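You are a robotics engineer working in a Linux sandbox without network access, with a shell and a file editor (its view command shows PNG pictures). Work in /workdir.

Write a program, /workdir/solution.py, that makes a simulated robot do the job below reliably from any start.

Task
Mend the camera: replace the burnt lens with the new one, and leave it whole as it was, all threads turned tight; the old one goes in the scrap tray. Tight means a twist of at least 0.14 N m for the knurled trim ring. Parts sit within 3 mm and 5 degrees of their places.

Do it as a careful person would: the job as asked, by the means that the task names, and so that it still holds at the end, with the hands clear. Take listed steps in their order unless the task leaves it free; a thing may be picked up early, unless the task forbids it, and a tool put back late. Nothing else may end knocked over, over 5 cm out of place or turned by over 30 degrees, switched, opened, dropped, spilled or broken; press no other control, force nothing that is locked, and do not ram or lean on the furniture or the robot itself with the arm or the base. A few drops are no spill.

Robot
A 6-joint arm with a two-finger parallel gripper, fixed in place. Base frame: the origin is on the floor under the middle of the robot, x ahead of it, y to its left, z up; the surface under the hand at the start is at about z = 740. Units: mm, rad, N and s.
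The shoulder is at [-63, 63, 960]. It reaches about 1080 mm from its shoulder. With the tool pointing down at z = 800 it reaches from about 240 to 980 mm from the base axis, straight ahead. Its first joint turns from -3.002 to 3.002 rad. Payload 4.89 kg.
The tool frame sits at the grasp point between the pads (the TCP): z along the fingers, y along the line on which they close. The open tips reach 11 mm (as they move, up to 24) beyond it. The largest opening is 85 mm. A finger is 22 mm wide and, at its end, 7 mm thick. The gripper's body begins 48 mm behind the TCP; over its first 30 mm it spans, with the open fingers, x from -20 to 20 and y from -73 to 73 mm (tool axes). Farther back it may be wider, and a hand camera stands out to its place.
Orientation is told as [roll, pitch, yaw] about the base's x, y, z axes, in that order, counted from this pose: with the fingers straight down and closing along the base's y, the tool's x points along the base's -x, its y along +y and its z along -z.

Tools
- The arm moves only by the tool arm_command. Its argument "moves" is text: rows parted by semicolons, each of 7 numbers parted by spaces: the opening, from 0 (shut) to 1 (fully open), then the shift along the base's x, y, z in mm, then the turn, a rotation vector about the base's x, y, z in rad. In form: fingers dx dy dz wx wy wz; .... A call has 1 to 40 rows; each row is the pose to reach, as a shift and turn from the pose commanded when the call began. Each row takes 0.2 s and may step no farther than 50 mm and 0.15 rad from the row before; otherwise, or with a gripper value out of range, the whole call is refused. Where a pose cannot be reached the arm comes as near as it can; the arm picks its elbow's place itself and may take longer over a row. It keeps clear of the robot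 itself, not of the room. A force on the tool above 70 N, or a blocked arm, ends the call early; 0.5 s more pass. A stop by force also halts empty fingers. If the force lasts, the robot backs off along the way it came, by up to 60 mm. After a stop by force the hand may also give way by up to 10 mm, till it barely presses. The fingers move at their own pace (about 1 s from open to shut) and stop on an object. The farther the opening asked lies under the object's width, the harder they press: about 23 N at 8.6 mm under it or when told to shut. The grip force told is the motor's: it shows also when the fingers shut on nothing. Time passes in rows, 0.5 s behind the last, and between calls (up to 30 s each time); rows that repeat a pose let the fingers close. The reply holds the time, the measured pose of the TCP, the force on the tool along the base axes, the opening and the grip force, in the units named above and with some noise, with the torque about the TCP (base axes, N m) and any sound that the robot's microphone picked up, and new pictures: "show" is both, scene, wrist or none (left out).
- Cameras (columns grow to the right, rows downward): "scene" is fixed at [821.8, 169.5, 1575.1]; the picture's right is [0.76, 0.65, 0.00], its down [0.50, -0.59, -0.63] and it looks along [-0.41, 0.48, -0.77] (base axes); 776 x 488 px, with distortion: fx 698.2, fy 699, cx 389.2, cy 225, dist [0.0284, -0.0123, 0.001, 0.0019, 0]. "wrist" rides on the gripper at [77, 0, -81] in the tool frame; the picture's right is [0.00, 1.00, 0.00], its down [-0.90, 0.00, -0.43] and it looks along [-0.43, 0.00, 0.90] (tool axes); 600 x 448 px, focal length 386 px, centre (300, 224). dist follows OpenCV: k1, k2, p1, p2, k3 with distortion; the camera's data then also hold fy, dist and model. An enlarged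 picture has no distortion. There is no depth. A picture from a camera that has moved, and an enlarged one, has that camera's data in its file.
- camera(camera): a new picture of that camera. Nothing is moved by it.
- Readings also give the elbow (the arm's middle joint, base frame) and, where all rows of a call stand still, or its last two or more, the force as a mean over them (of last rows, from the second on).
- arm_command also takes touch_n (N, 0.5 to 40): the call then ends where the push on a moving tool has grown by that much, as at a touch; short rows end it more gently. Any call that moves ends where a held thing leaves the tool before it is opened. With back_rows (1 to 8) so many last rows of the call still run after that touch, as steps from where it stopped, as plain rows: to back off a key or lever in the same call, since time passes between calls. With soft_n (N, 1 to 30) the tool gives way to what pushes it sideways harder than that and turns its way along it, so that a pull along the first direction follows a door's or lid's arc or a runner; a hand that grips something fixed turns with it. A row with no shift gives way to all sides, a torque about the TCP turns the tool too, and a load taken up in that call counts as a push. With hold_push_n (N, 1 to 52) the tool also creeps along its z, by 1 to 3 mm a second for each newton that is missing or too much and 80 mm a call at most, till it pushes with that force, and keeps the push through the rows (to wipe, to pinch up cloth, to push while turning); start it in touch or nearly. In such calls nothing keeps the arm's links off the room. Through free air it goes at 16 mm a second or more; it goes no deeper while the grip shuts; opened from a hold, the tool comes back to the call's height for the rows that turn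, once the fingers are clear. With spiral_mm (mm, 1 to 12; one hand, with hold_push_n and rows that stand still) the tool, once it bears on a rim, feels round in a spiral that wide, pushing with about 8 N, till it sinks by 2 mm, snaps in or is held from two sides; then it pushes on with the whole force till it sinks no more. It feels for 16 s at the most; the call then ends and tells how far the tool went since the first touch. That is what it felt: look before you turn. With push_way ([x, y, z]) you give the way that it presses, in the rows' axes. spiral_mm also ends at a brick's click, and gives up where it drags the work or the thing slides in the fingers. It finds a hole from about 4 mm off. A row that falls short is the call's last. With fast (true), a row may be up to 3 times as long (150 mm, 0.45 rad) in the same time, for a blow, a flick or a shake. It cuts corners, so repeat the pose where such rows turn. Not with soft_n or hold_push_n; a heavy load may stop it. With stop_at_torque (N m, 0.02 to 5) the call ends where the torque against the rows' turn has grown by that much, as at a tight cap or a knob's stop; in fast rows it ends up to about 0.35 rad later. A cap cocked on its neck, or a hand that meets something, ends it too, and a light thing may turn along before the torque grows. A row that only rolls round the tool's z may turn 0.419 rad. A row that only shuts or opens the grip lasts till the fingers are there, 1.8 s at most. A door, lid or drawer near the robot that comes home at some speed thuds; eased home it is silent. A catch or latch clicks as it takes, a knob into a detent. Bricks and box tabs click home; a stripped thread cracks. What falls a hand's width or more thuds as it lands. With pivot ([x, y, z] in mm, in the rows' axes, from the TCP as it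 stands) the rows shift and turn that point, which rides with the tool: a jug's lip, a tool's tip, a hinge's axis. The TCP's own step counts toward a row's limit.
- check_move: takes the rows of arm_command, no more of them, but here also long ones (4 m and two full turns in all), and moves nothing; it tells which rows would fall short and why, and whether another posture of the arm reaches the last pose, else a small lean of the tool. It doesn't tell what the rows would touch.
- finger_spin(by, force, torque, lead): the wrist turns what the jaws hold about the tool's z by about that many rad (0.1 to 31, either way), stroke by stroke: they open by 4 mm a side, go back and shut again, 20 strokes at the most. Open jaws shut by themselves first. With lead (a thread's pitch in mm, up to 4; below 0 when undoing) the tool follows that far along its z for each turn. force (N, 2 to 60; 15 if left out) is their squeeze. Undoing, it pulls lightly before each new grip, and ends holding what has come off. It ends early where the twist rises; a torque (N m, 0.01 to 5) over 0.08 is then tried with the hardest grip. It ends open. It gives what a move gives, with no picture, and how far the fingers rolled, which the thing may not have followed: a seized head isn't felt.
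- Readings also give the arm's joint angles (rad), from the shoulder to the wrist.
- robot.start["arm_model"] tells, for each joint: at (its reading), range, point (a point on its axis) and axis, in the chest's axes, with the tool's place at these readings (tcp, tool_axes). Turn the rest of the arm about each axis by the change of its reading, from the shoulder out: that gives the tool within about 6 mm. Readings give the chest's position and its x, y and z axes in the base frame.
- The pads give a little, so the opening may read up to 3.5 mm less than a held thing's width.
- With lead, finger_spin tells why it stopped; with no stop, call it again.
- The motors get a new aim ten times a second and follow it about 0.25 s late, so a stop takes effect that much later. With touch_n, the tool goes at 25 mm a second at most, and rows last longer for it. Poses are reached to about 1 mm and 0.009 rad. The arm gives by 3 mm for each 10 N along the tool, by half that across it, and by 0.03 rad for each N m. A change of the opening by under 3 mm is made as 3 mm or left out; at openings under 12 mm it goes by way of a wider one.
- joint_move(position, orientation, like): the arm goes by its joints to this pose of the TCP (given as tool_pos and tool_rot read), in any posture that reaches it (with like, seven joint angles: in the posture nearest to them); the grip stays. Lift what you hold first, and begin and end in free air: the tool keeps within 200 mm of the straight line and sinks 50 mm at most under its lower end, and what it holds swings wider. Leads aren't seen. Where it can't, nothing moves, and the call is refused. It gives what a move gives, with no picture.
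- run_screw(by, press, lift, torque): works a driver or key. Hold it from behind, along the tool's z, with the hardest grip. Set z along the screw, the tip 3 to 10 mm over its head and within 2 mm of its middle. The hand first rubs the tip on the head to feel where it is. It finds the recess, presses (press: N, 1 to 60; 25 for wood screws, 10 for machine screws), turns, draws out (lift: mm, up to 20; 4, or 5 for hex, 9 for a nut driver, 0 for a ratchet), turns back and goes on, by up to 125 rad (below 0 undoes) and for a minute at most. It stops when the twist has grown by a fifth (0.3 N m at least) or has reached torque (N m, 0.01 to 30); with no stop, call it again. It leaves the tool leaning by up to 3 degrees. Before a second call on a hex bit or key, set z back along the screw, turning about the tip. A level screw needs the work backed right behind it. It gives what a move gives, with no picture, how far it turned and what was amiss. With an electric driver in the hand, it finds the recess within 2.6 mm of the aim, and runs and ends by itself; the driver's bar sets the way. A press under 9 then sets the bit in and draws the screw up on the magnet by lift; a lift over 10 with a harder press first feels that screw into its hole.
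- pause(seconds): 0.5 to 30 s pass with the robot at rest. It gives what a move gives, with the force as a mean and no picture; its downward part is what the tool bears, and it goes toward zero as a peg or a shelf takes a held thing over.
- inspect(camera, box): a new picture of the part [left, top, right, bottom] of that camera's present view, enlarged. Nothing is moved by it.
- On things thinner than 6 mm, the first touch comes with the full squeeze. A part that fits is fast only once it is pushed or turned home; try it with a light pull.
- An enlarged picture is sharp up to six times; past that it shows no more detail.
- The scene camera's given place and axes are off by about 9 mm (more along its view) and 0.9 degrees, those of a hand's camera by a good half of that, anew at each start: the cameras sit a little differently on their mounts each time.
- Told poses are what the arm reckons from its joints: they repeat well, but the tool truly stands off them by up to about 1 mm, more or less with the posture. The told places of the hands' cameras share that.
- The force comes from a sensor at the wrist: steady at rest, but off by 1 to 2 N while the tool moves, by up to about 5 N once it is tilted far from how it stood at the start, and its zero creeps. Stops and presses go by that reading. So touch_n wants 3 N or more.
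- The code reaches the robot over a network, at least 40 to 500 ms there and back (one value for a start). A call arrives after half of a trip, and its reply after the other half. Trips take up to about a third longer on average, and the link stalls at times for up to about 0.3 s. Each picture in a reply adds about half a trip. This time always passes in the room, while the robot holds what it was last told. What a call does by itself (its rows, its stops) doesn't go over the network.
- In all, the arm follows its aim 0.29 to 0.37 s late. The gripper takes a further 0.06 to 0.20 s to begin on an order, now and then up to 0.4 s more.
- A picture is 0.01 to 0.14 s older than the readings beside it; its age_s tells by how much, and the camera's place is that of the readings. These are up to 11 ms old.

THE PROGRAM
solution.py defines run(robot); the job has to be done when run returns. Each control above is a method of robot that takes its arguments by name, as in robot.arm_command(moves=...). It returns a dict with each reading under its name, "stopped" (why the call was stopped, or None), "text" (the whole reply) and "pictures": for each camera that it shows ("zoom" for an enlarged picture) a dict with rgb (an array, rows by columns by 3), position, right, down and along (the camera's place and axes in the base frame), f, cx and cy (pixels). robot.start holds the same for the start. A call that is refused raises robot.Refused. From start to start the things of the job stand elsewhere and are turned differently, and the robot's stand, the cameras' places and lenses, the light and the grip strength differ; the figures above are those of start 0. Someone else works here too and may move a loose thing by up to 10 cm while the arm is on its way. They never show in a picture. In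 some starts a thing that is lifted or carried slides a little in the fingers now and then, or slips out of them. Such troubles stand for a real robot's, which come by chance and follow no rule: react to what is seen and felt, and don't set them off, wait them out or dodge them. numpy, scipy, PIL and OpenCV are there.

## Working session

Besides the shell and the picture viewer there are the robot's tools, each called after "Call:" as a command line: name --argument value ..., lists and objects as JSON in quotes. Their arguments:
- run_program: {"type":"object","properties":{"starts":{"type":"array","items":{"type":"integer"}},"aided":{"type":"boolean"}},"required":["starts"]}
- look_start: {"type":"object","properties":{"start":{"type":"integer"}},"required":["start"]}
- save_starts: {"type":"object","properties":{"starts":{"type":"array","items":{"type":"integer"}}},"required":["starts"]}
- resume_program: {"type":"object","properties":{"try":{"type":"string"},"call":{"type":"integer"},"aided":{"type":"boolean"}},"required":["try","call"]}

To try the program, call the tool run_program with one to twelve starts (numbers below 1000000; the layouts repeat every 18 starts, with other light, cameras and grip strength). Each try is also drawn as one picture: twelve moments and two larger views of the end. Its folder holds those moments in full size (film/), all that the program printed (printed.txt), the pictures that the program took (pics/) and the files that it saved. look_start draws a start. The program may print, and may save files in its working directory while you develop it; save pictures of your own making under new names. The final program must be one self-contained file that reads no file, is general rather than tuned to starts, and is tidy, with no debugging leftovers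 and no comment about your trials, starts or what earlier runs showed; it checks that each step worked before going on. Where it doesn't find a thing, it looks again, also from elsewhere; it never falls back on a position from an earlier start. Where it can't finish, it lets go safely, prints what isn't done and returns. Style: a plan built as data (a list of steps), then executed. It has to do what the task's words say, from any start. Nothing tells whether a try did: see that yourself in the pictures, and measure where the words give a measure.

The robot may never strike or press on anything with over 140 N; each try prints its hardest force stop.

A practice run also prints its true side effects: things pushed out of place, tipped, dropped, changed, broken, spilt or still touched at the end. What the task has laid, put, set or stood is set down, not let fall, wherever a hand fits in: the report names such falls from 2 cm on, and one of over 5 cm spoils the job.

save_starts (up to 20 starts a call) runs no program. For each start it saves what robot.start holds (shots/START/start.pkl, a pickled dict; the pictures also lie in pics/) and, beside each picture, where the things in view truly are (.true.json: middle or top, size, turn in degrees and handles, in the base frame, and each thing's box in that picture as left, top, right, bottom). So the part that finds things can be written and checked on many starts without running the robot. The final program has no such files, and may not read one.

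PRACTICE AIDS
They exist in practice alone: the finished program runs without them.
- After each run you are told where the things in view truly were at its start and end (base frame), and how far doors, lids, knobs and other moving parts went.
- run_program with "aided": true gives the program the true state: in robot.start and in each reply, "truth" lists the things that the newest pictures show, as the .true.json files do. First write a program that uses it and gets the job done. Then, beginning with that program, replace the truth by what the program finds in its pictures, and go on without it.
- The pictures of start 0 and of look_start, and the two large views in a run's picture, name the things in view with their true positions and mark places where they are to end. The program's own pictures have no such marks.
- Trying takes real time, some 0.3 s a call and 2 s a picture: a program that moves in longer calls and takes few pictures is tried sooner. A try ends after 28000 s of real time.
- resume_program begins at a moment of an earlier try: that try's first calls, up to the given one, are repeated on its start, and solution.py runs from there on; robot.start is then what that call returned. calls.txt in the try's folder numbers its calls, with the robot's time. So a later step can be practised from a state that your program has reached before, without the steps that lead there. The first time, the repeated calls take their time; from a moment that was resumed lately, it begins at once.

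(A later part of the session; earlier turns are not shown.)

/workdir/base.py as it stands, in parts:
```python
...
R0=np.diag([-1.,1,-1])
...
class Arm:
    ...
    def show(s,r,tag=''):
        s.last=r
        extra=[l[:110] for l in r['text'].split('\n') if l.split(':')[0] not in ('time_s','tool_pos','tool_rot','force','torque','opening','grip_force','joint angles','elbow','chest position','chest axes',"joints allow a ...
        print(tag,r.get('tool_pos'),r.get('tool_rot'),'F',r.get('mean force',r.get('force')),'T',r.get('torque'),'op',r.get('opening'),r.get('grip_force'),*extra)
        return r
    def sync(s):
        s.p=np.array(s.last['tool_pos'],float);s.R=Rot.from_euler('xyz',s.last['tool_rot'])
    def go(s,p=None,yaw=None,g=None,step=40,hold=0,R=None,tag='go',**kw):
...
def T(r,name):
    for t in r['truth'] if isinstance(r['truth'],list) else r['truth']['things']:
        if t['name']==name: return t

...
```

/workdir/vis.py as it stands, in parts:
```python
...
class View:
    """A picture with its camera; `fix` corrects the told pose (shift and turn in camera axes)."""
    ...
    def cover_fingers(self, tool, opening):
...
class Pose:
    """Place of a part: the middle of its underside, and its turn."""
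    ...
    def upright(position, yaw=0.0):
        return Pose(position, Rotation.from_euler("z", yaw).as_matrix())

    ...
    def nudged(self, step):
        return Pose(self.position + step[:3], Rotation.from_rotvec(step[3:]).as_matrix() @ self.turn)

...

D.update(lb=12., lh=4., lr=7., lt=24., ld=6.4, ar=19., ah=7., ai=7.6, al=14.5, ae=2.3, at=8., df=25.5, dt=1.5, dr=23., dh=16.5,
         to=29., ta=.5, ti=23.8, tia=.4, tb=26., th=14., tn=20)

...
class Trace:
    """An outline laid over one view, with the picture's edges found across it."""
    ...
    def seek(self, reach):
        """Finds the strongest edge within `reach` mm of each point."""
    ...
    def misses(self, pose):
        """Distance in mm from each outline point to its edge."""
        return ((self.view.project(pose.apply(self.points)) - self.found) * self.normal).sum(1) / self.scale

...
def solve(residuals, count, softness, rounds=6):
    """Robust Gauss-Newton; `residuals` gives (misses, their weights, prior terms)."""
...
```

View /workdir/pics/m.png

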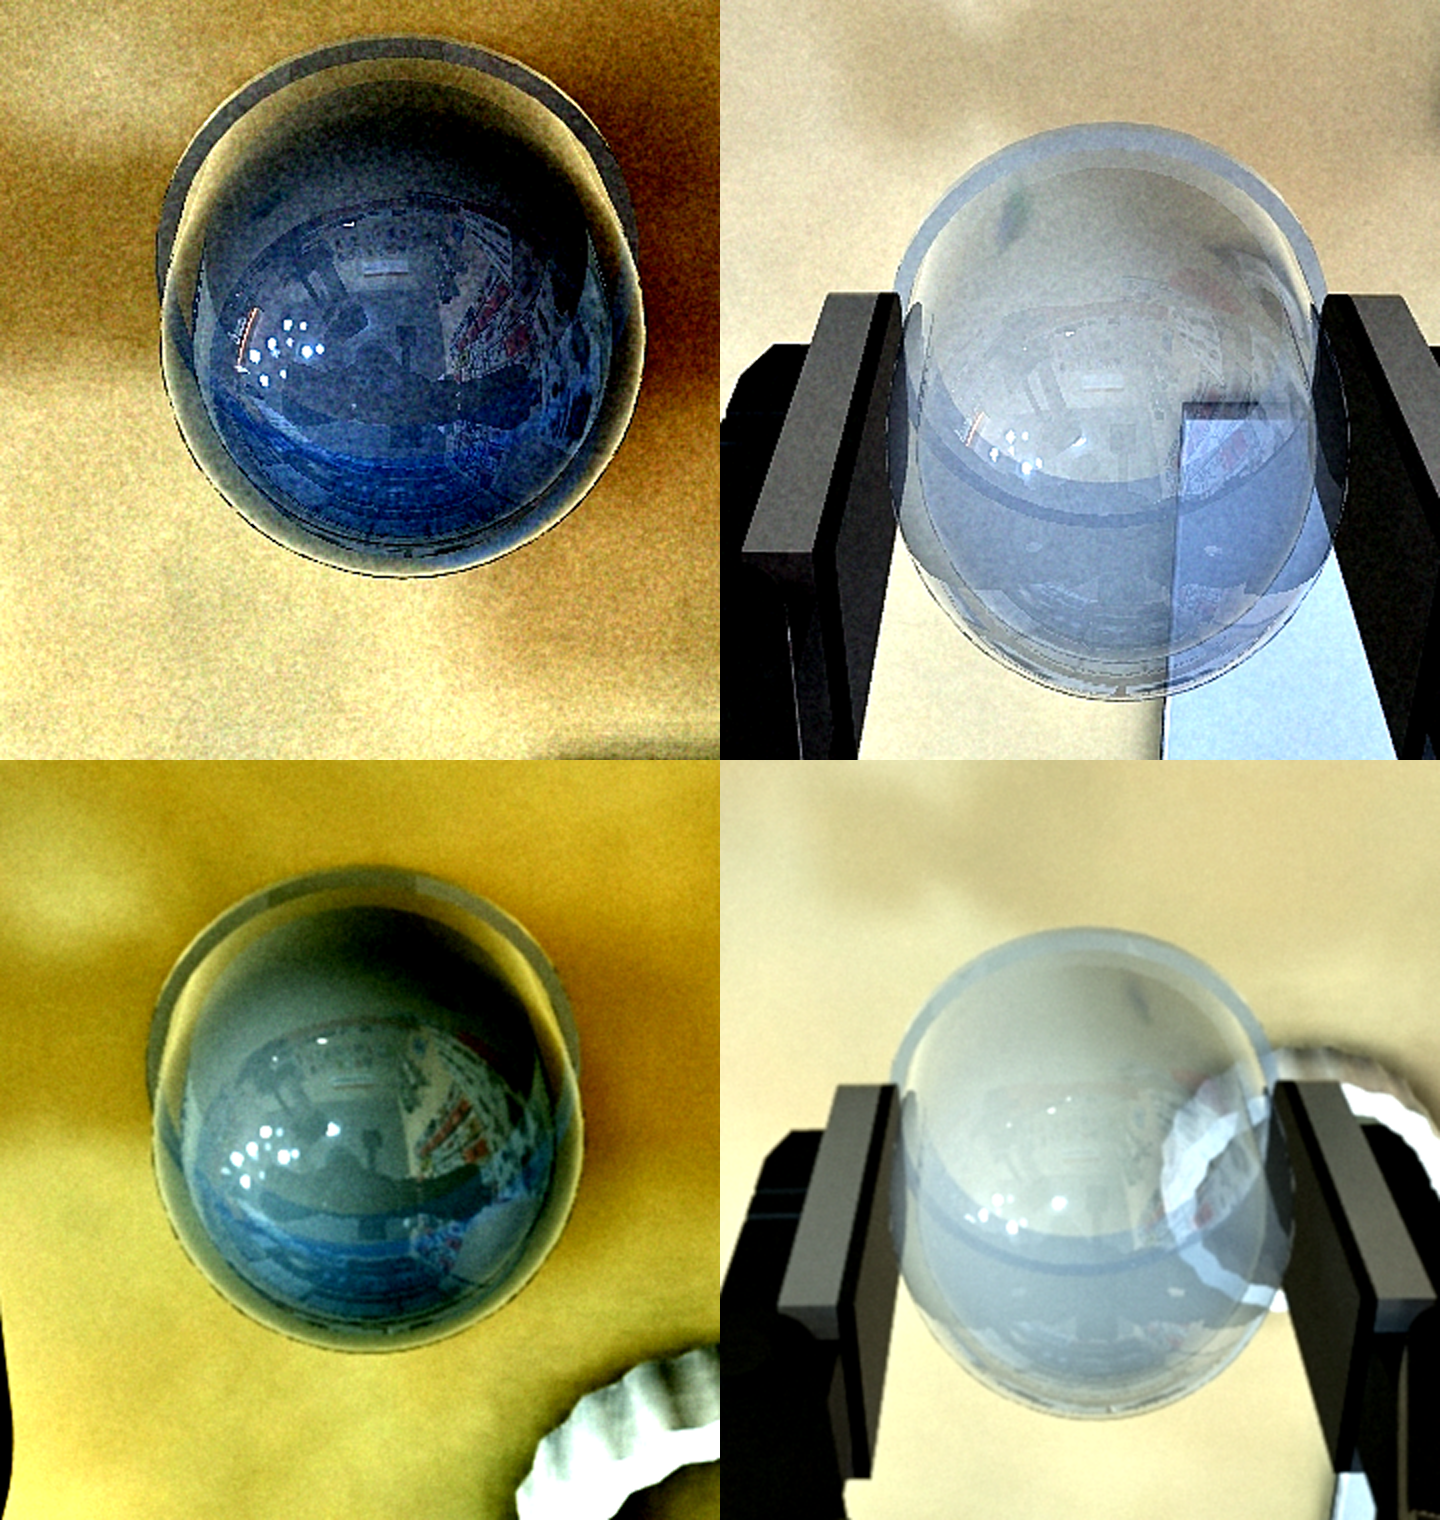

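```bash
cd /workdir; tail -16 runs/007_start14/calls.txt | tr '\n' ';'; python3 - <<'E'
s=open('vis.py').read()
s+='''

def fit(view, outline, pose, spread, reaches):
    """Pulls a pose onto the picture's edges; `spread` is how far it may be off (mm, rad; base axes)."""
    step = np.zeros(6)
    for reach in reaches:
        trace = Trace(view, outline, pose.nudged(step * spread))
        if len(trace.uv) < 12:
            return pose, 0.0
        trace.seek(reach)
        start = step

        def residuals(x):
            return trace.misses(pose.nudged((start + x) * spread)), trace.weight, 0.3 * (start + x)

        step = start + solve(residuals, 6, 0.25 * reach, 4)
    pose = pose.nudged(step * spread)
    return pose, float(np.mean(trace.weight * (np.abs(trace.misses(pose)) < 0.3)))
'''
s=s.replace("to=29., ta=.5, ti=23.8, tia=.4, tb=26., th=14.","to=28.92, ta=.59, ti=23.6, tia=.48, tb=26., th=13.9").replace("lh=4., lr=7., lt=24., ld=6.4","lh=5., lr=6.9, lt=23.7, ld=6.05").replace("ah=7., ai=7.6, al=14.5, ae=2.3, at=8.","ah=7.7, ai=7.65, al=14.5, ae=2.1, at=9.3")
open('vis.py','w').write(s)
E
cat > exp6.py <<'E'
FIX=np.array([-6.4292,-1.9389,-9.8796,3e-4,-9.8e-3,-1.62e-2])
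def run(robot):
    a=Arm(robot);a.g=48/85
    def mv(p,**k):
        a.sync();return a.go(p,yaw=0,**k)
    def see(name='knurled trim ring'):
        r=robot.inspect(camera='wrist',box=[130,130,470,390]);v=View(r['pictures']['zoom'],FIX)
        tool=Pose(a.last['tool_pos'],Rotation.from_euler('xyz',a.last['tool_rot']).as_matrix()@R0);v.cover_fingers(tool,a.last['opening'])
        t=T(r,name);res=[]
        for y in np.arange(0,18,3):
            res.append(fit(v,trim_outline,Pose.upright([*t['centre'][:2],t['centre'][2]-7],np.radians(y)),np.array([1,1,1,.05,.05,.1]),(1.5,.8,.4)))
        p,q=max(res,key=lambda e:e[1]);print('   ring',p.position.round(2),p.turn[:2,2].round(3),round(q,2),'rel',(p.position-tool.position).round(2),T(r,'clear dome')['centre'],t['centre'],t['yaw'])
        return p
    see()
    for d in ([0,0,0],[.5,0,0],[0,0,0],[0,.3,0],[0,0,0],[0,0,-5],[0,0,-10],[0,0,-15],[0,0,-15],[0,0,-20],[0,0,-25]):
        mv(np.array([560,759.5,850])+d,hold=1,tag=str(d))
    p=see()
    off=p.position-a.last['tool_pos']
    for d in ([0,0],[.5,0],[-.5,0],[0,.5],[0,-.5],[0,0]):
        q=np.array([560.04,759.5])+d-off[:2]
        mv([*q,815],hold=1,step=10,tag='up');mv([*q,815],hold=1,tag='up');
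        mv([*q,783],touch_n=3,tag=str(d));p=see();off=p.position-a.last['tool_pos']
    for i in range(3):
        r=a.show(robot.finger_spin(by=20,force=30,lead=1.5,torque=0.25),'spin');see()
        if r['stopped']: break
E
cat base.py vis.py exp6.py > solution.py
```

```text
166 243.6 s inspect;167 245.2 s arm_command;168 245.4 s inspect;169 247.9 s arm_command;170 248.2 s inspect;171 250.4 s arm_command;172 251.7 s arm_command;173 251.9 s inspect;174 254.5 s arm_command;175 254.7 s inspect;176 323.7 s finger_spin;177 389.3 s finger_spin;178 469.2 s finger_spin;179 469.4 s camera;180 471.3 s arm_command;181 471.5 s camera;
```

Call:
resume_program --try "runs/007_start14" --call 169 --aided true

```text
start 14: the program ran to its end; ended at 499 s after 43 calls; force stops 0; side effects: none; picture: runs/008_start14/film.png
truly, at the start (base frame, mm): new lens middle [456.0, 645.0, 752.0], turned -51.0 degrees; lamp ring middle [560.0, 760.0, 776.0], turned 0.0 degrees; clear dome middle [560.0, 760.0, 792.0], turned 0.0 degrees; knurled trim ring middle [560.0, 760.0, 774.0], turned 0.0 degrees; burnt lens middle [560.0, 760.0, 778.0], turned 0.0 degrees; wdc scrap top [390.0, 810.0, 744.0], turned 0.0 degrees
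truly, at the end (base frame, mm): new lens middle [560.0, 759.0, 778.0], turned -90.0 degrees; lamp ring middle [560.0, 759.0, 776.0], turned -29.0 degrees; clear dome middle [560.0, 760.0, 792.0], turned 180.0 degrees; knurled trim ring middle [560.0, 760.0, 776.0], turned -78.0 degrees; burnt lens middle [391.0, 810.0, 756.0], turned 0.0 degrees; wdc scrap top [390.0, 810.0, 744.0], turned 0.0 degrees; scrap tray middle [390.0, 810.0, 753.0], turned 0.0 degrees; camera parts holder middle [745.0, 780.0, 743.0], turned 0.0 degrees; leaflet middle [475.0, 1032.0, 873.0], turned 5.0 degrees; switch plate middle [210.0, 770.0, 756.0], turned 0.0 degrees; keypad board middle [210.0, 690.0, 764.0], turned 0.0 degrees; plate holder middle [210.0, 770.0, 747.0], turned 0.0 degrees; volume knob middle [210.0, 845.0, 753.0], turned 0.0 degrees
[560.0, 761.0, 792.0] [559.0, 760.0, 795.0] -174.0
up [560.0, 761.8, 815.7] [0.0, -0.002, 0.002] F [0.2, 0.1, -0.7] T [0.0, 0.03, 0.01] op 58.8 25.4
up [560.9, 761.0, 814.3] [0.0, -0.002, 0.002] F [0.1, 0.4, -1.1] T [-0.05, 0.04, 0.01] op 58.8 25.3
[0, 0.5] [560.6, 760.6, 794.0] [-0.005, 0.002, -0.007] F [-0.2, 0.6, 0.6] T [-0.07, 0.01, -0.01] op 58.4 24.7 stopped in row 1: the force on the tool changed by as much as was asked; the commanded pose now lies on the ro
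   ring [560.31 759.52 774.52] [ 0.001 -0.004] 0.84 rel [ -0.29  -1.08 -19.48] [561.0, 760.0, 792.0] [561.0, 760.0, 781.0] -174.0
up [560.1, 760.1, 814.6] [0.005, 0.006, 0.002] F [-0.6, 0.2, -1.3] T [-0.02, -0.05, 0.0] op 58.4 25.1
up [560.0, 760.3, 815.5] [-0.002, -0.002, 0.001] F [-0.2, 0.3, -0.7] T [-0.02, -0.02, 0.0] op 58.4 25.2
[0, -0.5] [560.9, 759.9, 803.1] [-0.002, -0.002, 0.001] F [-0.2, 0.3, -0.1] T [-0.05, -0.02, 0.01] op 58.4 25.5 stopped in row 1: the force on the tool changed by as much as was asked; the commanded pose now lies on the ro
   ring [560.63 759.08 783.98] [ 0.02  -0.015] 0.88 rel [ -0.27  -0.82 -19.12] [561.0, 761.0, 792.0] [561.0, 760.0, 791.0] -173.0
up [560.0, 760.7, 815.5] [-0.002, -0.002, 0.001] F [0.0, -0.1, -1.4] T [0.02, 0.0, 0.0] op 58.4 25.8
up [560.1, 760.6, 815.4] [-0.002, -0.002, 0.001] F [0.5, 0.0, -1.6] T [0.0, 0.08, 0.0] op 58.4 25.1
[0, 0] [561.1, 760.1, 803.1] [0.002, -0.004, 0.002] F [0.4, 0.2, -0.3] T [-0.01, 0.06, 0.01] op 58.4 24.7 stopped in row 1: the force on the tool changed by as much as was asked; the commanded pose now lies on the ro
   ring [560.78 759.57 783.9 ] [ 0.004 -0.023] 0.85 rel [ -0.32  -0.53 -19.2 ] [561.0, 761.0, 792.0] [561.0, 760.0, 791.0] -173.0
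spin [560.6, 759.2, 805.6] [0.012, 0.009, -1.747] F [0.1, 0.39, 0.47] T [0.01, 0.01, 0.02] op 73.6 0.1 fingers rolled: 17.453 strokes: 7
   ring [559.91 759.69 769.68] [-0.003 -0.002] 0.91 rel [ -0.69   0.49 -35.92] [561.0, 759.0, 792.0] [560.0, 760.0, 776.0] 34.0
spin [560.4, 758.7, 810.2] [0.005, 0.0, -1.749] F [0.08, 0.4, -0.22] T [0.0, 0.05, 0.0] op 66.4 0.1 fingers rolled: 15.708 strokes: 6
   ring [559.89 759.96 769.51] [-0.003 -0.004] 0.9 rel [ -0.51   1.26 -40.69] [560.0, 759.0, 792.0] [560.0, 760.0, 776.0] -17.0
spin [559.8, 760.1, 814.1] [0.0, -0.003, -1.749] F [0.29, 0.26, 0.65] T [-0.06, 0.06, 0.0] op 66.0 0.1 fingers rolled: 15.708 strokes: 6
   ring [559.85 759.69 769.22] [-0.003 -0.002] 0.86 rel [  0.05  -0.41 -44.88] [560.0, 760.0, 792.0] [560.0, 760.0, 776.0] -78.0
```

```bash
cd /workdir; cat $(ls -d runs/* | tail -1)/printed.txt | sed 's/stopped in row.*/TOUCH/' | grep -v '^up' | cut -c1-260 | head -22
```

```text
   ring [560.57 758.04 829.94] [0.    0.001] 0.88 rel [  0.07  -0.66 -20.76] [560.0, 760.0, 792.0] [561.0, 759.0, 837.0] -180.0
[0, 0, 0] [560.4, 760.3, 849.6] [0.0, -0.002, 0.005] F [-0.1, -0.1, -0.6] T [0.01, 0.0, -0.01] op 58.8 26.1
[0.5, 0, 0] [560.1, 759.7, 849.8] [0.0, -0.002, 0.005] F [0.1, -0.2, 0.1] T [0.05, 0.04, 0.01] op 58.8 25.7
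[0, 0, 0] [560.1, 759.6, 850.0] [-0.007, 0.005, -0.004] F [-0.3, 0.4, -0.3] T [-0.05, -0.02, -0.01] op 58.8 26.0
[0, 0.3, 0] [560.1, 759.6, 849.9] [0.0, -0.002, -0.004] F [-0.4, -0.2, -0.4] T [0.04, -0.03, 0.02] op 58.8 25.9
[0, 0, 0] [560.0, 759.4, 850.7] [0.003, 0.004, 0.003] F [-0.2, 0.2, 0.0] T [-0.04, -0.02, 0.0] op 58.8 25.9
[0, 0, -5] [560.0, 759.3, 844.5] [0.003, 0.004, 0.003] F [0.2, -0.6, -0.3] T [0.08, 0.04, 0.03] op 58.8 26.2
[0, 0, -10] [559.8, 759.6, 840.4] [-0.004, -0.003, -0.005] F [-0.5, -0.4, 0.3] T [0.07, -0.07, 0.05] op 58.8 26.1
[0, 0, -15] [560.1, 759.5, 834.8] [-0.004, -0.004, 0.004] F [0.0, 0.1, 0.0] T [0.0, 0.03, -0.01] op 58.8 25.3
[0, 0, -15] [560.2, 759.5, 834.9] [0.004, 0.002, 0.004] F [-0.4, 0.2, -0.2] T [-0.03, -0.02, 0.02] op 58.8 25.6
[0, 0, -20] [559.8, 759.4, 829.8] [0.003, 0.002, -0.005] F [0.0, 0.1, 0.5] T [0.01, 0.0, 0.02] op 58.8 25.3
[0, 0, -25] [559.9, 759.5, 825.2] [-0.003, -0.003, 0.003] F [0.0, 0.7, 0.3] T [-0.11, 0.01, 0.02] op 58.8 25.5
   ring [559.98 758.8  805.56] [-0.004  0.003] 0.92 rel [  0.08  -0.7  -19.64] [560.0, 760.0, 792.0] [560.0, 759.0, 812.0] -175.0
[0, 0] [560.4, 760.5, 804.1] [0.0, -0.002, 0.002] F [-0.7, 0.6, -0.4] T [-0.09, -0.08, 0.01] op 58.8 25.5 TOUCH
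   ring [560.03 759.66 784.02] [0.072 0.004] 0.91 rel [ -0.37  -0.84 -20.08] [560.0, 761.0, 792.0] [561.0, 760.0, 791.0] -175.0
[0.5, 0] [560.8, 761.0, 802.5] [-0.002, -0.002, 0.002] F [0.3, 0.2, -0.5] T [-0.01, 0.06, 0.02] op 58.8 24.8 TOUCH
   ring [561.69 760.74 782.05] [-0.025  0.02 ] 0.33 rel [  0.89  -0.26 -20.45] [561.0, 761.0, 792.0] [561.0, 761.0, 790.0] -174.0
[-0.5, 0] [558.7, 760.2, 807.5] [0.0, -0.002, 0.002] F [0.4, 0.1, -0.6] T [0.0, 0.09, 0.0] op 58.8 25.0 TOUCH
   ring [558.28 759.21 787.86] [ 0.028 -0.006] 0.91 rel [ -0.42  -0.99 -19.64] [560.0, 761.0, 792.0] [559.0, 760.0, 795.0] -174.0
[0, 0.5] [560.6, 760.6, 794.0] [-0.005, 0.002, -0.007] F [-0.2, 0.6, 0.6] T [-0.07, 0.01, -0.01] op 58.4 24.7 TOUCH
   ring [560.31 759.52 774.52] [ 0.001 -0.004] 0.84 rel [ -0.29  -1.08 -19.48] [561.0, 760.0, 792.0] [561.0, 760.0, 781.0] -174.0
[0, -0.5] [560.9, 759.9, 803.1] [-0.002, -0.002, 0.001] F [-0.2, 0.3, -0.1] T [-0.05, -0.02, 0.01] op 58.4 25.5 TOUCH
```

```bash
cd /workdir; tail -3 runs/008_start14/calls.txt; python3 - <<'E'
s=open('exp6.py').read()
s=s[:s.index("    see()\n")]+'''    a.g=70/85
    a.go(yaw=0);see()
    mv([560,759.5,800],hold=1);mv([560,759.5,788.5],hold=1);see()
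    for i in range(8):
        r=robot.finger_spin(by=3.1,force=20,lead=1.5,torque=0.2);print(r['text'].split('chest axes')[1][50:]);a.show(r,'spin');see()
        if r['stopped']: break
    r=robot.finger_spin(by=1,force=20,lead=1.5,torque=0.2);print(r['text'].split('chest axes')[1][50:]);a.show(r,'spin');see()
    a.sync();a.go(g=48,hold=2);see()
    for i in range(8):
        a.go(R=Rot.from_euler('z',-0.01)*a.R,hold=2,tag='tw')
    see()
'''
open('exp7.py','w').write(s)
E
cat base.py vis.py exp7.py > solution.py
```

```text
210 429.1 s inspect
211 498.1 s finger_spin
212 498.4 s inspect
```

Call:
resume_program --try "runs/008_start14" --call 212 --aided true

```text
start 14: the program ran to its end; ended at 556 s after 24 calls; force stops 0; side effects: wdc ring is still touched; picture: runs/009_start14/film.png
truly, at the start (base frame, mm): new lens middle [456.0, 645.0, 752.0], turned -51.0 degrees; lamp ring middle [560.0, 760.0, 776.0], turned 0.0 degrees; clear dome middle [560.0, 760.0, 792.0], turned 0.0 degrees; knurled trim ring middle [560.0, 760.0, 774.0], turned 0.0 degrees; burnt lens middle [560.0, 760.0, 778.0], turned 0.0 degrees; wdc scrap top [390.0, 810.0, 744.0], turned 0.0 degrees
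truly, at the end (base frame, mm): new lens middle [560.0, 760.0, 778.0], turned -90.0 degrees; lamp ring middle [560.0, 760.0, 776.0], turned -42.0 degrees; clear dome middle [560.0, 760.0, 792.0], turned 170.0 degrees; knurled trim ring middle [560.0, 760.0, 774.0], turned 80.0 degrees; burnt lens middle [391.0, 810.0, 756.0], turned 0.0 degrees; wdc scrap top [390.0, 810.0, 744.0], turned 0.0 degrees; scrap tray middle [390.0, 810.0, 753.0], turned 0.0 degrees; camera parts holder middle [745.0, 780.0, 743.0], turned 0.0 degrees; leaflet middle [475.0, 1032.0, 873.0], turned 5.0 degrees; switch plate middle [210.0, 770.0, 756.0], turned 0.0 degrees; plate holder middle [210.0, 770.0, 747.0], turned 0.0 degrees; keypad board middle [210.0, 690.0, 764.0], turned 0.0 degrees; volume knob middle [210.0, 845.0, 753.0], turned 0.0 degrees
 ring [559.79 759.51 768.  ] [-0.003 -0.003] 0.89 rel [ -0.31  -0.39 -20.4 ] [560.0, 760.0, 792.0] [560.0, 760.0, 775.0] 58.0
0]]
fingers rolled: 3.107
strokes: 3
spin [560.4, 759.5, 788.7] [0.019, 0.007, -0.963] F [0.03, 0.18, -0.31] T [-0.03, 0.01, 0.02] op 73.2 0.1 fingers rolled: 3.107 strokes: 3
   ring [559.7  759.47 767.37] [-0.003 -0.002] 0.87 rel [ -0.7   -0.03 -21.33] [560.0, 760.0, 792.0] [560.0, 760.0, 774.0] -120.0
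0]]
fingers rolled: 2.042
strokes: 3
stopped: the twist at the wrist rose to the torque asked for
spin [560.6, 759.6, 788.8] [0.021, -0.007, -0.602] F [-0.17, 0.3, 0.05] T [-0.07, 0.0, 0.0] op 73.6 0.0 fingers rolled: 2.042 strokes: 3 stopped: the twist at the wrist rose to the torque asked for
   ring [559.77 759.3  766.69] [-0.002 -0.004] 0.85 rel [ -0.83  -0.3  -22.11] [560.0, 760.0, 792.0] [560.0, 760.0, 774.0] 87.0
0]]
fingers rolled: 0.0
strokes: 2
stopped: the twist at the wrist rose to the torque asked for
spin [560.7, 759.5, 789.1] [0.023, -0.009, -0.634] F [-0.66, 0.45, 0.03] T [-0.05, -0.05, 0.01] op 72.8 0.0 fingers rolled: 0.0 strokes: 2 stopped: the twist at the wrist rose to the torque asked for
   ring [559.73 759.35 766.6 ] [-0.002 -0.003] 0.84 rel [ -0.97  -0.15 -22.5 ] [560.0, 760.0, 792.0] [560.0, 760.0, 774.0] 83.0
go [560.6, 759.3, 789.4] [0.021, -0.009, -0.635] F [-0.52, 0.55, 0.27] T [-0.04, -0.06, 0.01] op 58.4 26.5
   ring [559.71 759.35 766.62] [-0.001 -0.005] 0.79 rel [ -0.89   0.05 -22.78] [560.0, 760.0, 792.0] [560.0, 760.0, 774.0] 83.0
tw [560.6, 759.3, 789.4] [0.021, -0.008, -0.637] F [-0.47, 0.46, 0.17] T [-0.06, -0.08, 0.23] op 58.4 26.7
tw [560.5, 759.3, 789.4] [0.023, -0.009, -0.648] F [-0.89, -0.06, 0.13] T [-0.01, -0.1, 0.26] op 58.4 27.1
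tw [560.5, 759.3, 789.4] [0.024, -0.009, -0.658] F [-1.05, 0.22, 0.0] T [-0.09, -0.18, 0.24] op 58.4 26.5
tw [560.5, 759.3, 789.4] [0.024, -0.009, -0.66] F [-1.27, 0.01, -0.06] T [-0.1, -0.13, 0.17] op 58.4 26.6
tw [560.5, 759.3, 789.3] [0.025, -0.009, -0.672] F [-0.85, 0.55, -0.26] T [-0.1, -0.07, 0.24] op 58.4 27.3
tw [560.4, 759.3, 789.3] [0.026, -0.011, -0.683] F [-0.67, 0.23, 0.01] T [-0.06, -0.07, 0.25] op 58.4 26.4
tw [560.5, 759.3, 789.3] [0.024, -0.009, -0.693] F [-1.27, -1.1, -0.27] T [-0.12, -0.01, 0.23] op 58.4 26.4
tw [560.5, 759.2, 789.3] [0.026, -0.011, -0.704] F [-0.65, -0.16, -0.32] T [-0.09, -0.02, 0.24] op 58.4 26.9
   ring [559.77 759.33 766.83] [-0.001 -0.005] 0.79 rel [ -0.73   0.13 -22.47] [560.0, 760.0, 792.0] [560.0, 760.0, 774.0] 80.0
```

```bash
cd /workdir; cat $(ls -d runs/* | tail -1)/printed.txt | grep -e spin -e ring | cut -c1-300 | head -22
```

```text
   ring [559.77 759.31 768.99] [ 0.003 -0.001] 0.88 rel [  0.07  -0.89 -41.01] [560.0, 760.0, 792.0] [560.0, 760.0, 776.0] -124.0
   ring [559.86 759.41 768.58] [ 0.002 -0.002] 0.88 rel [ -0.54  -0.79 -20.42] [560.0, 760.0, 792.0] [560.0, 760.0, 776.0] -124.0
spin [560.1, 759.9, 788.4] [0.005, 0.007, -1.018] F [-0.16, 0.5, 0.01] T [-0.08, -0.04, 0.02] op 72.0 0.1 fingers rolled: 3.107 strokes: 3
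   ring [559.79 759.51 768.  ] [-0.003 -0.003] 0.89 rel [ -0.31  -0.39 -20.4 ] [560.0, 760.0, 792.0] [560.0, 760.0, 775.0] 58.0
spin [560.4, 759.5, 788.7] [0.019, 0.007, -0.963] F [0.03, 0.18, -0.31] T [-0.03, 0.01, 0.02] op 73.2 0.1 fingers rolled: 3.107 strokes: 3
   ring [559.7  759.47 767.37] [-0.003 -0.002] 0.87 rel [ -0.7   -0.03 -21.33] [560.0, 760.0, 792.0] [560.0, 760.0, 774.0] -120.0
spin [560.6, 759.6, 788.8] [0.021, -0.007, -0.602] F [-0.17, 0.3, 0.05] T [-0.07, 0.0, 0.0] op 73.6 0.0 fingers rolled: 2.042 strokes: 3 stopped: the twist at the wrist rose to the torque asked for
   ring [559.77 759.3  766.69] [-0.002 -0.004] 0.85 rel [ -0.83  -0.3  -22.11] [560.0, 760.0, 792.0] [560.0, 760.0, 774.0] 87.0
spin [560.7, 759.5, 789.1] [0.023, -0.009, -0.634] F [-0.66, 0.45, 0.03] T [-0.05, -0.05, 0.01] op 72.8 0.0 fingers rolled: 0.0 strokes: 2 stopped: the twist at the wrist rose to the torque asked for
   ring [559.73 759.35 766.6 ] [-0.002 -0.003] 0.84 rel [ -0.97  -0.15 -22.5 ] [560.0, 760.0, 792.0] [560.0, 760.0, 774.0] 83.0
   ring [559.71 759.35 766.62] [-0.001 -0.005] 0.79 rel [ -0.89   0.05 -22.78] [560.0, 760.0, 792.0] [560.0, 760.0, 774.0] 83.0
   ring [559.77 759.33 766.83] [-0.001 -0.005] 0.79 rel [ -0.73   0.13 -22.47] [560.0, 760.0, 792.0] [560.0, 760.0, 774.0] 80.0
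```

```bash
cd /workdir; tail -1 runs/009_start14/calls.txt; python3 - <<'E'
s=open('exp6.py').read()
s=s[:s.index("    see()\n")]+'''    a.g=48/85
    def tw(d):
        r=robot.arm_command(moves=';'.join(['0.55 0 0 0 0 0 %f'%d]*3))
        t=T(robot.inspect(camera='wrist',box=[250,200,350,280]),'knurled trim ring')
        print(round(r['tool_rot'][2],3),r['torque'][2],t['yaw'],r['stopped'],r.get('sound'),[l for l in r['text'].split('\\n')[11:] if 'joints' not in l and 'chest' not in l])
    for i in range(6): tw(0.02)
    print('on')
    for i in range(26): tw(-0.05)
'''
open('exp7.py','w').write(s)
E
cat base.py vis.py exp7.py > solution.py
```

```text
236 555.4 s inspect
```

Call:
resume_program --try "runs/009_start14" --call 236 --aided true

```text
start 14: the program ran to its end; ended at 613 s after 64 calls; force stops 0; side effects: wdc ring is still touched; picture: runs/010_start14/film.png
truly, at the start (base frame, mm): new lens middle [456.0, 645.0, 752.0], turned -51.0 degrees; lamp ring middle [560.0, 760.0, 776.0], turned 0.0 degrees; clear dome middle [560.0, 760.0, 792.0], turned 0.0 degrees; knurled trim ring middle [560.0, 760.0, 774.0], turned 0.0 degrees; burnt lens middle [560.0, 760.0, 778.0], turned 0.0 degrees; wdc scrap top [390.0, 810.0, 744.0], turned 0.0 degrees
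truly, at the end (base frame, mm): new lens middle [560.0, 760.0, 778.0], turned -90.0 degrees; lamp ring middle [560.0, 760.0, 776.0], turned -42.0 degrees; clear dome middle [560.0, 760.0, 792.0], turned 170.0 degrees; knurled trim ring middle [560.0, 760.0, 774.0], turned 79.0 degrees; burnt lens middle [391.0, 810.0, 756.0], turned 0.0 degrees; wdc scrap top [390.0, 810.0, 744.0], turned 0.0 degrees; scrap tray middle [390.0, 810.0, 753.0], turned 0.0 degrees; camera parts holder middle [745.0, 780.0, 743.0], turned 0.0 degrees; leaflet middle [475.0, 1032.0, 873.0], turned 5.0 degrees; switch plate middle [210.0, 770.0, 756.0], turned 0.0 degrees; plate holder middle [210.0, 770.0, 747.0], turned 0.0 degrees; keypad board middle [210.0, 690.0, 764.0], turned 0.0 degrees; volume knob middle [210.0, 845.0, 753.0], turned 0.0 degrees
-0.701 -0.25 80.0 None None []
-0.681 -0.26 81.0 None None []
-0.662 -0.23 82.0 None None []
-0.644 -0.23 83.0 None None []
-0.623 -0.23 84.0 None None []
-0.602 -0.23 86.0 None None []
on
-0.63 0.26 84.0 None None []
-0.682 0.23 81.0 None None []
-0.729 0.29 79.0 None None []
-0.775 0.58 79.0 None None []
-0.808 0.9 79.0 None None []
-0.864 0.87 79.0 None None []
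-0.917 0.7 79.0 None None []
-0.969 0.64 79.0 None None []
-1.023 0.52 79.0 None None []
-1.077 0.45 79.0 None None []
-1.13 0.3 79.0 None None []
-1.175 0.63 79.0 None None []
-1.213 0.81 79.0 None None []
-1.269 0.74 79.0 None None []
-1.321 0.64 79.0 None None []
-1.372 0.58 79.0 None None []
-1.424 0.51 79.0 None None []
-1.471 0.46 79.0 None None []
-1.527 0.34 79.0 None None []
-1.571 0.63 79.0 None None []
-1.616 0.87 79.0 None None []
-1.663 0.81 79.0 None None []
-1.715 0.7 79.0 None None []
-1.772 0.62 79.0 None None []
-1.824 0.47 79.0 None None []
-1.874 0.37 79.0 None None []
```

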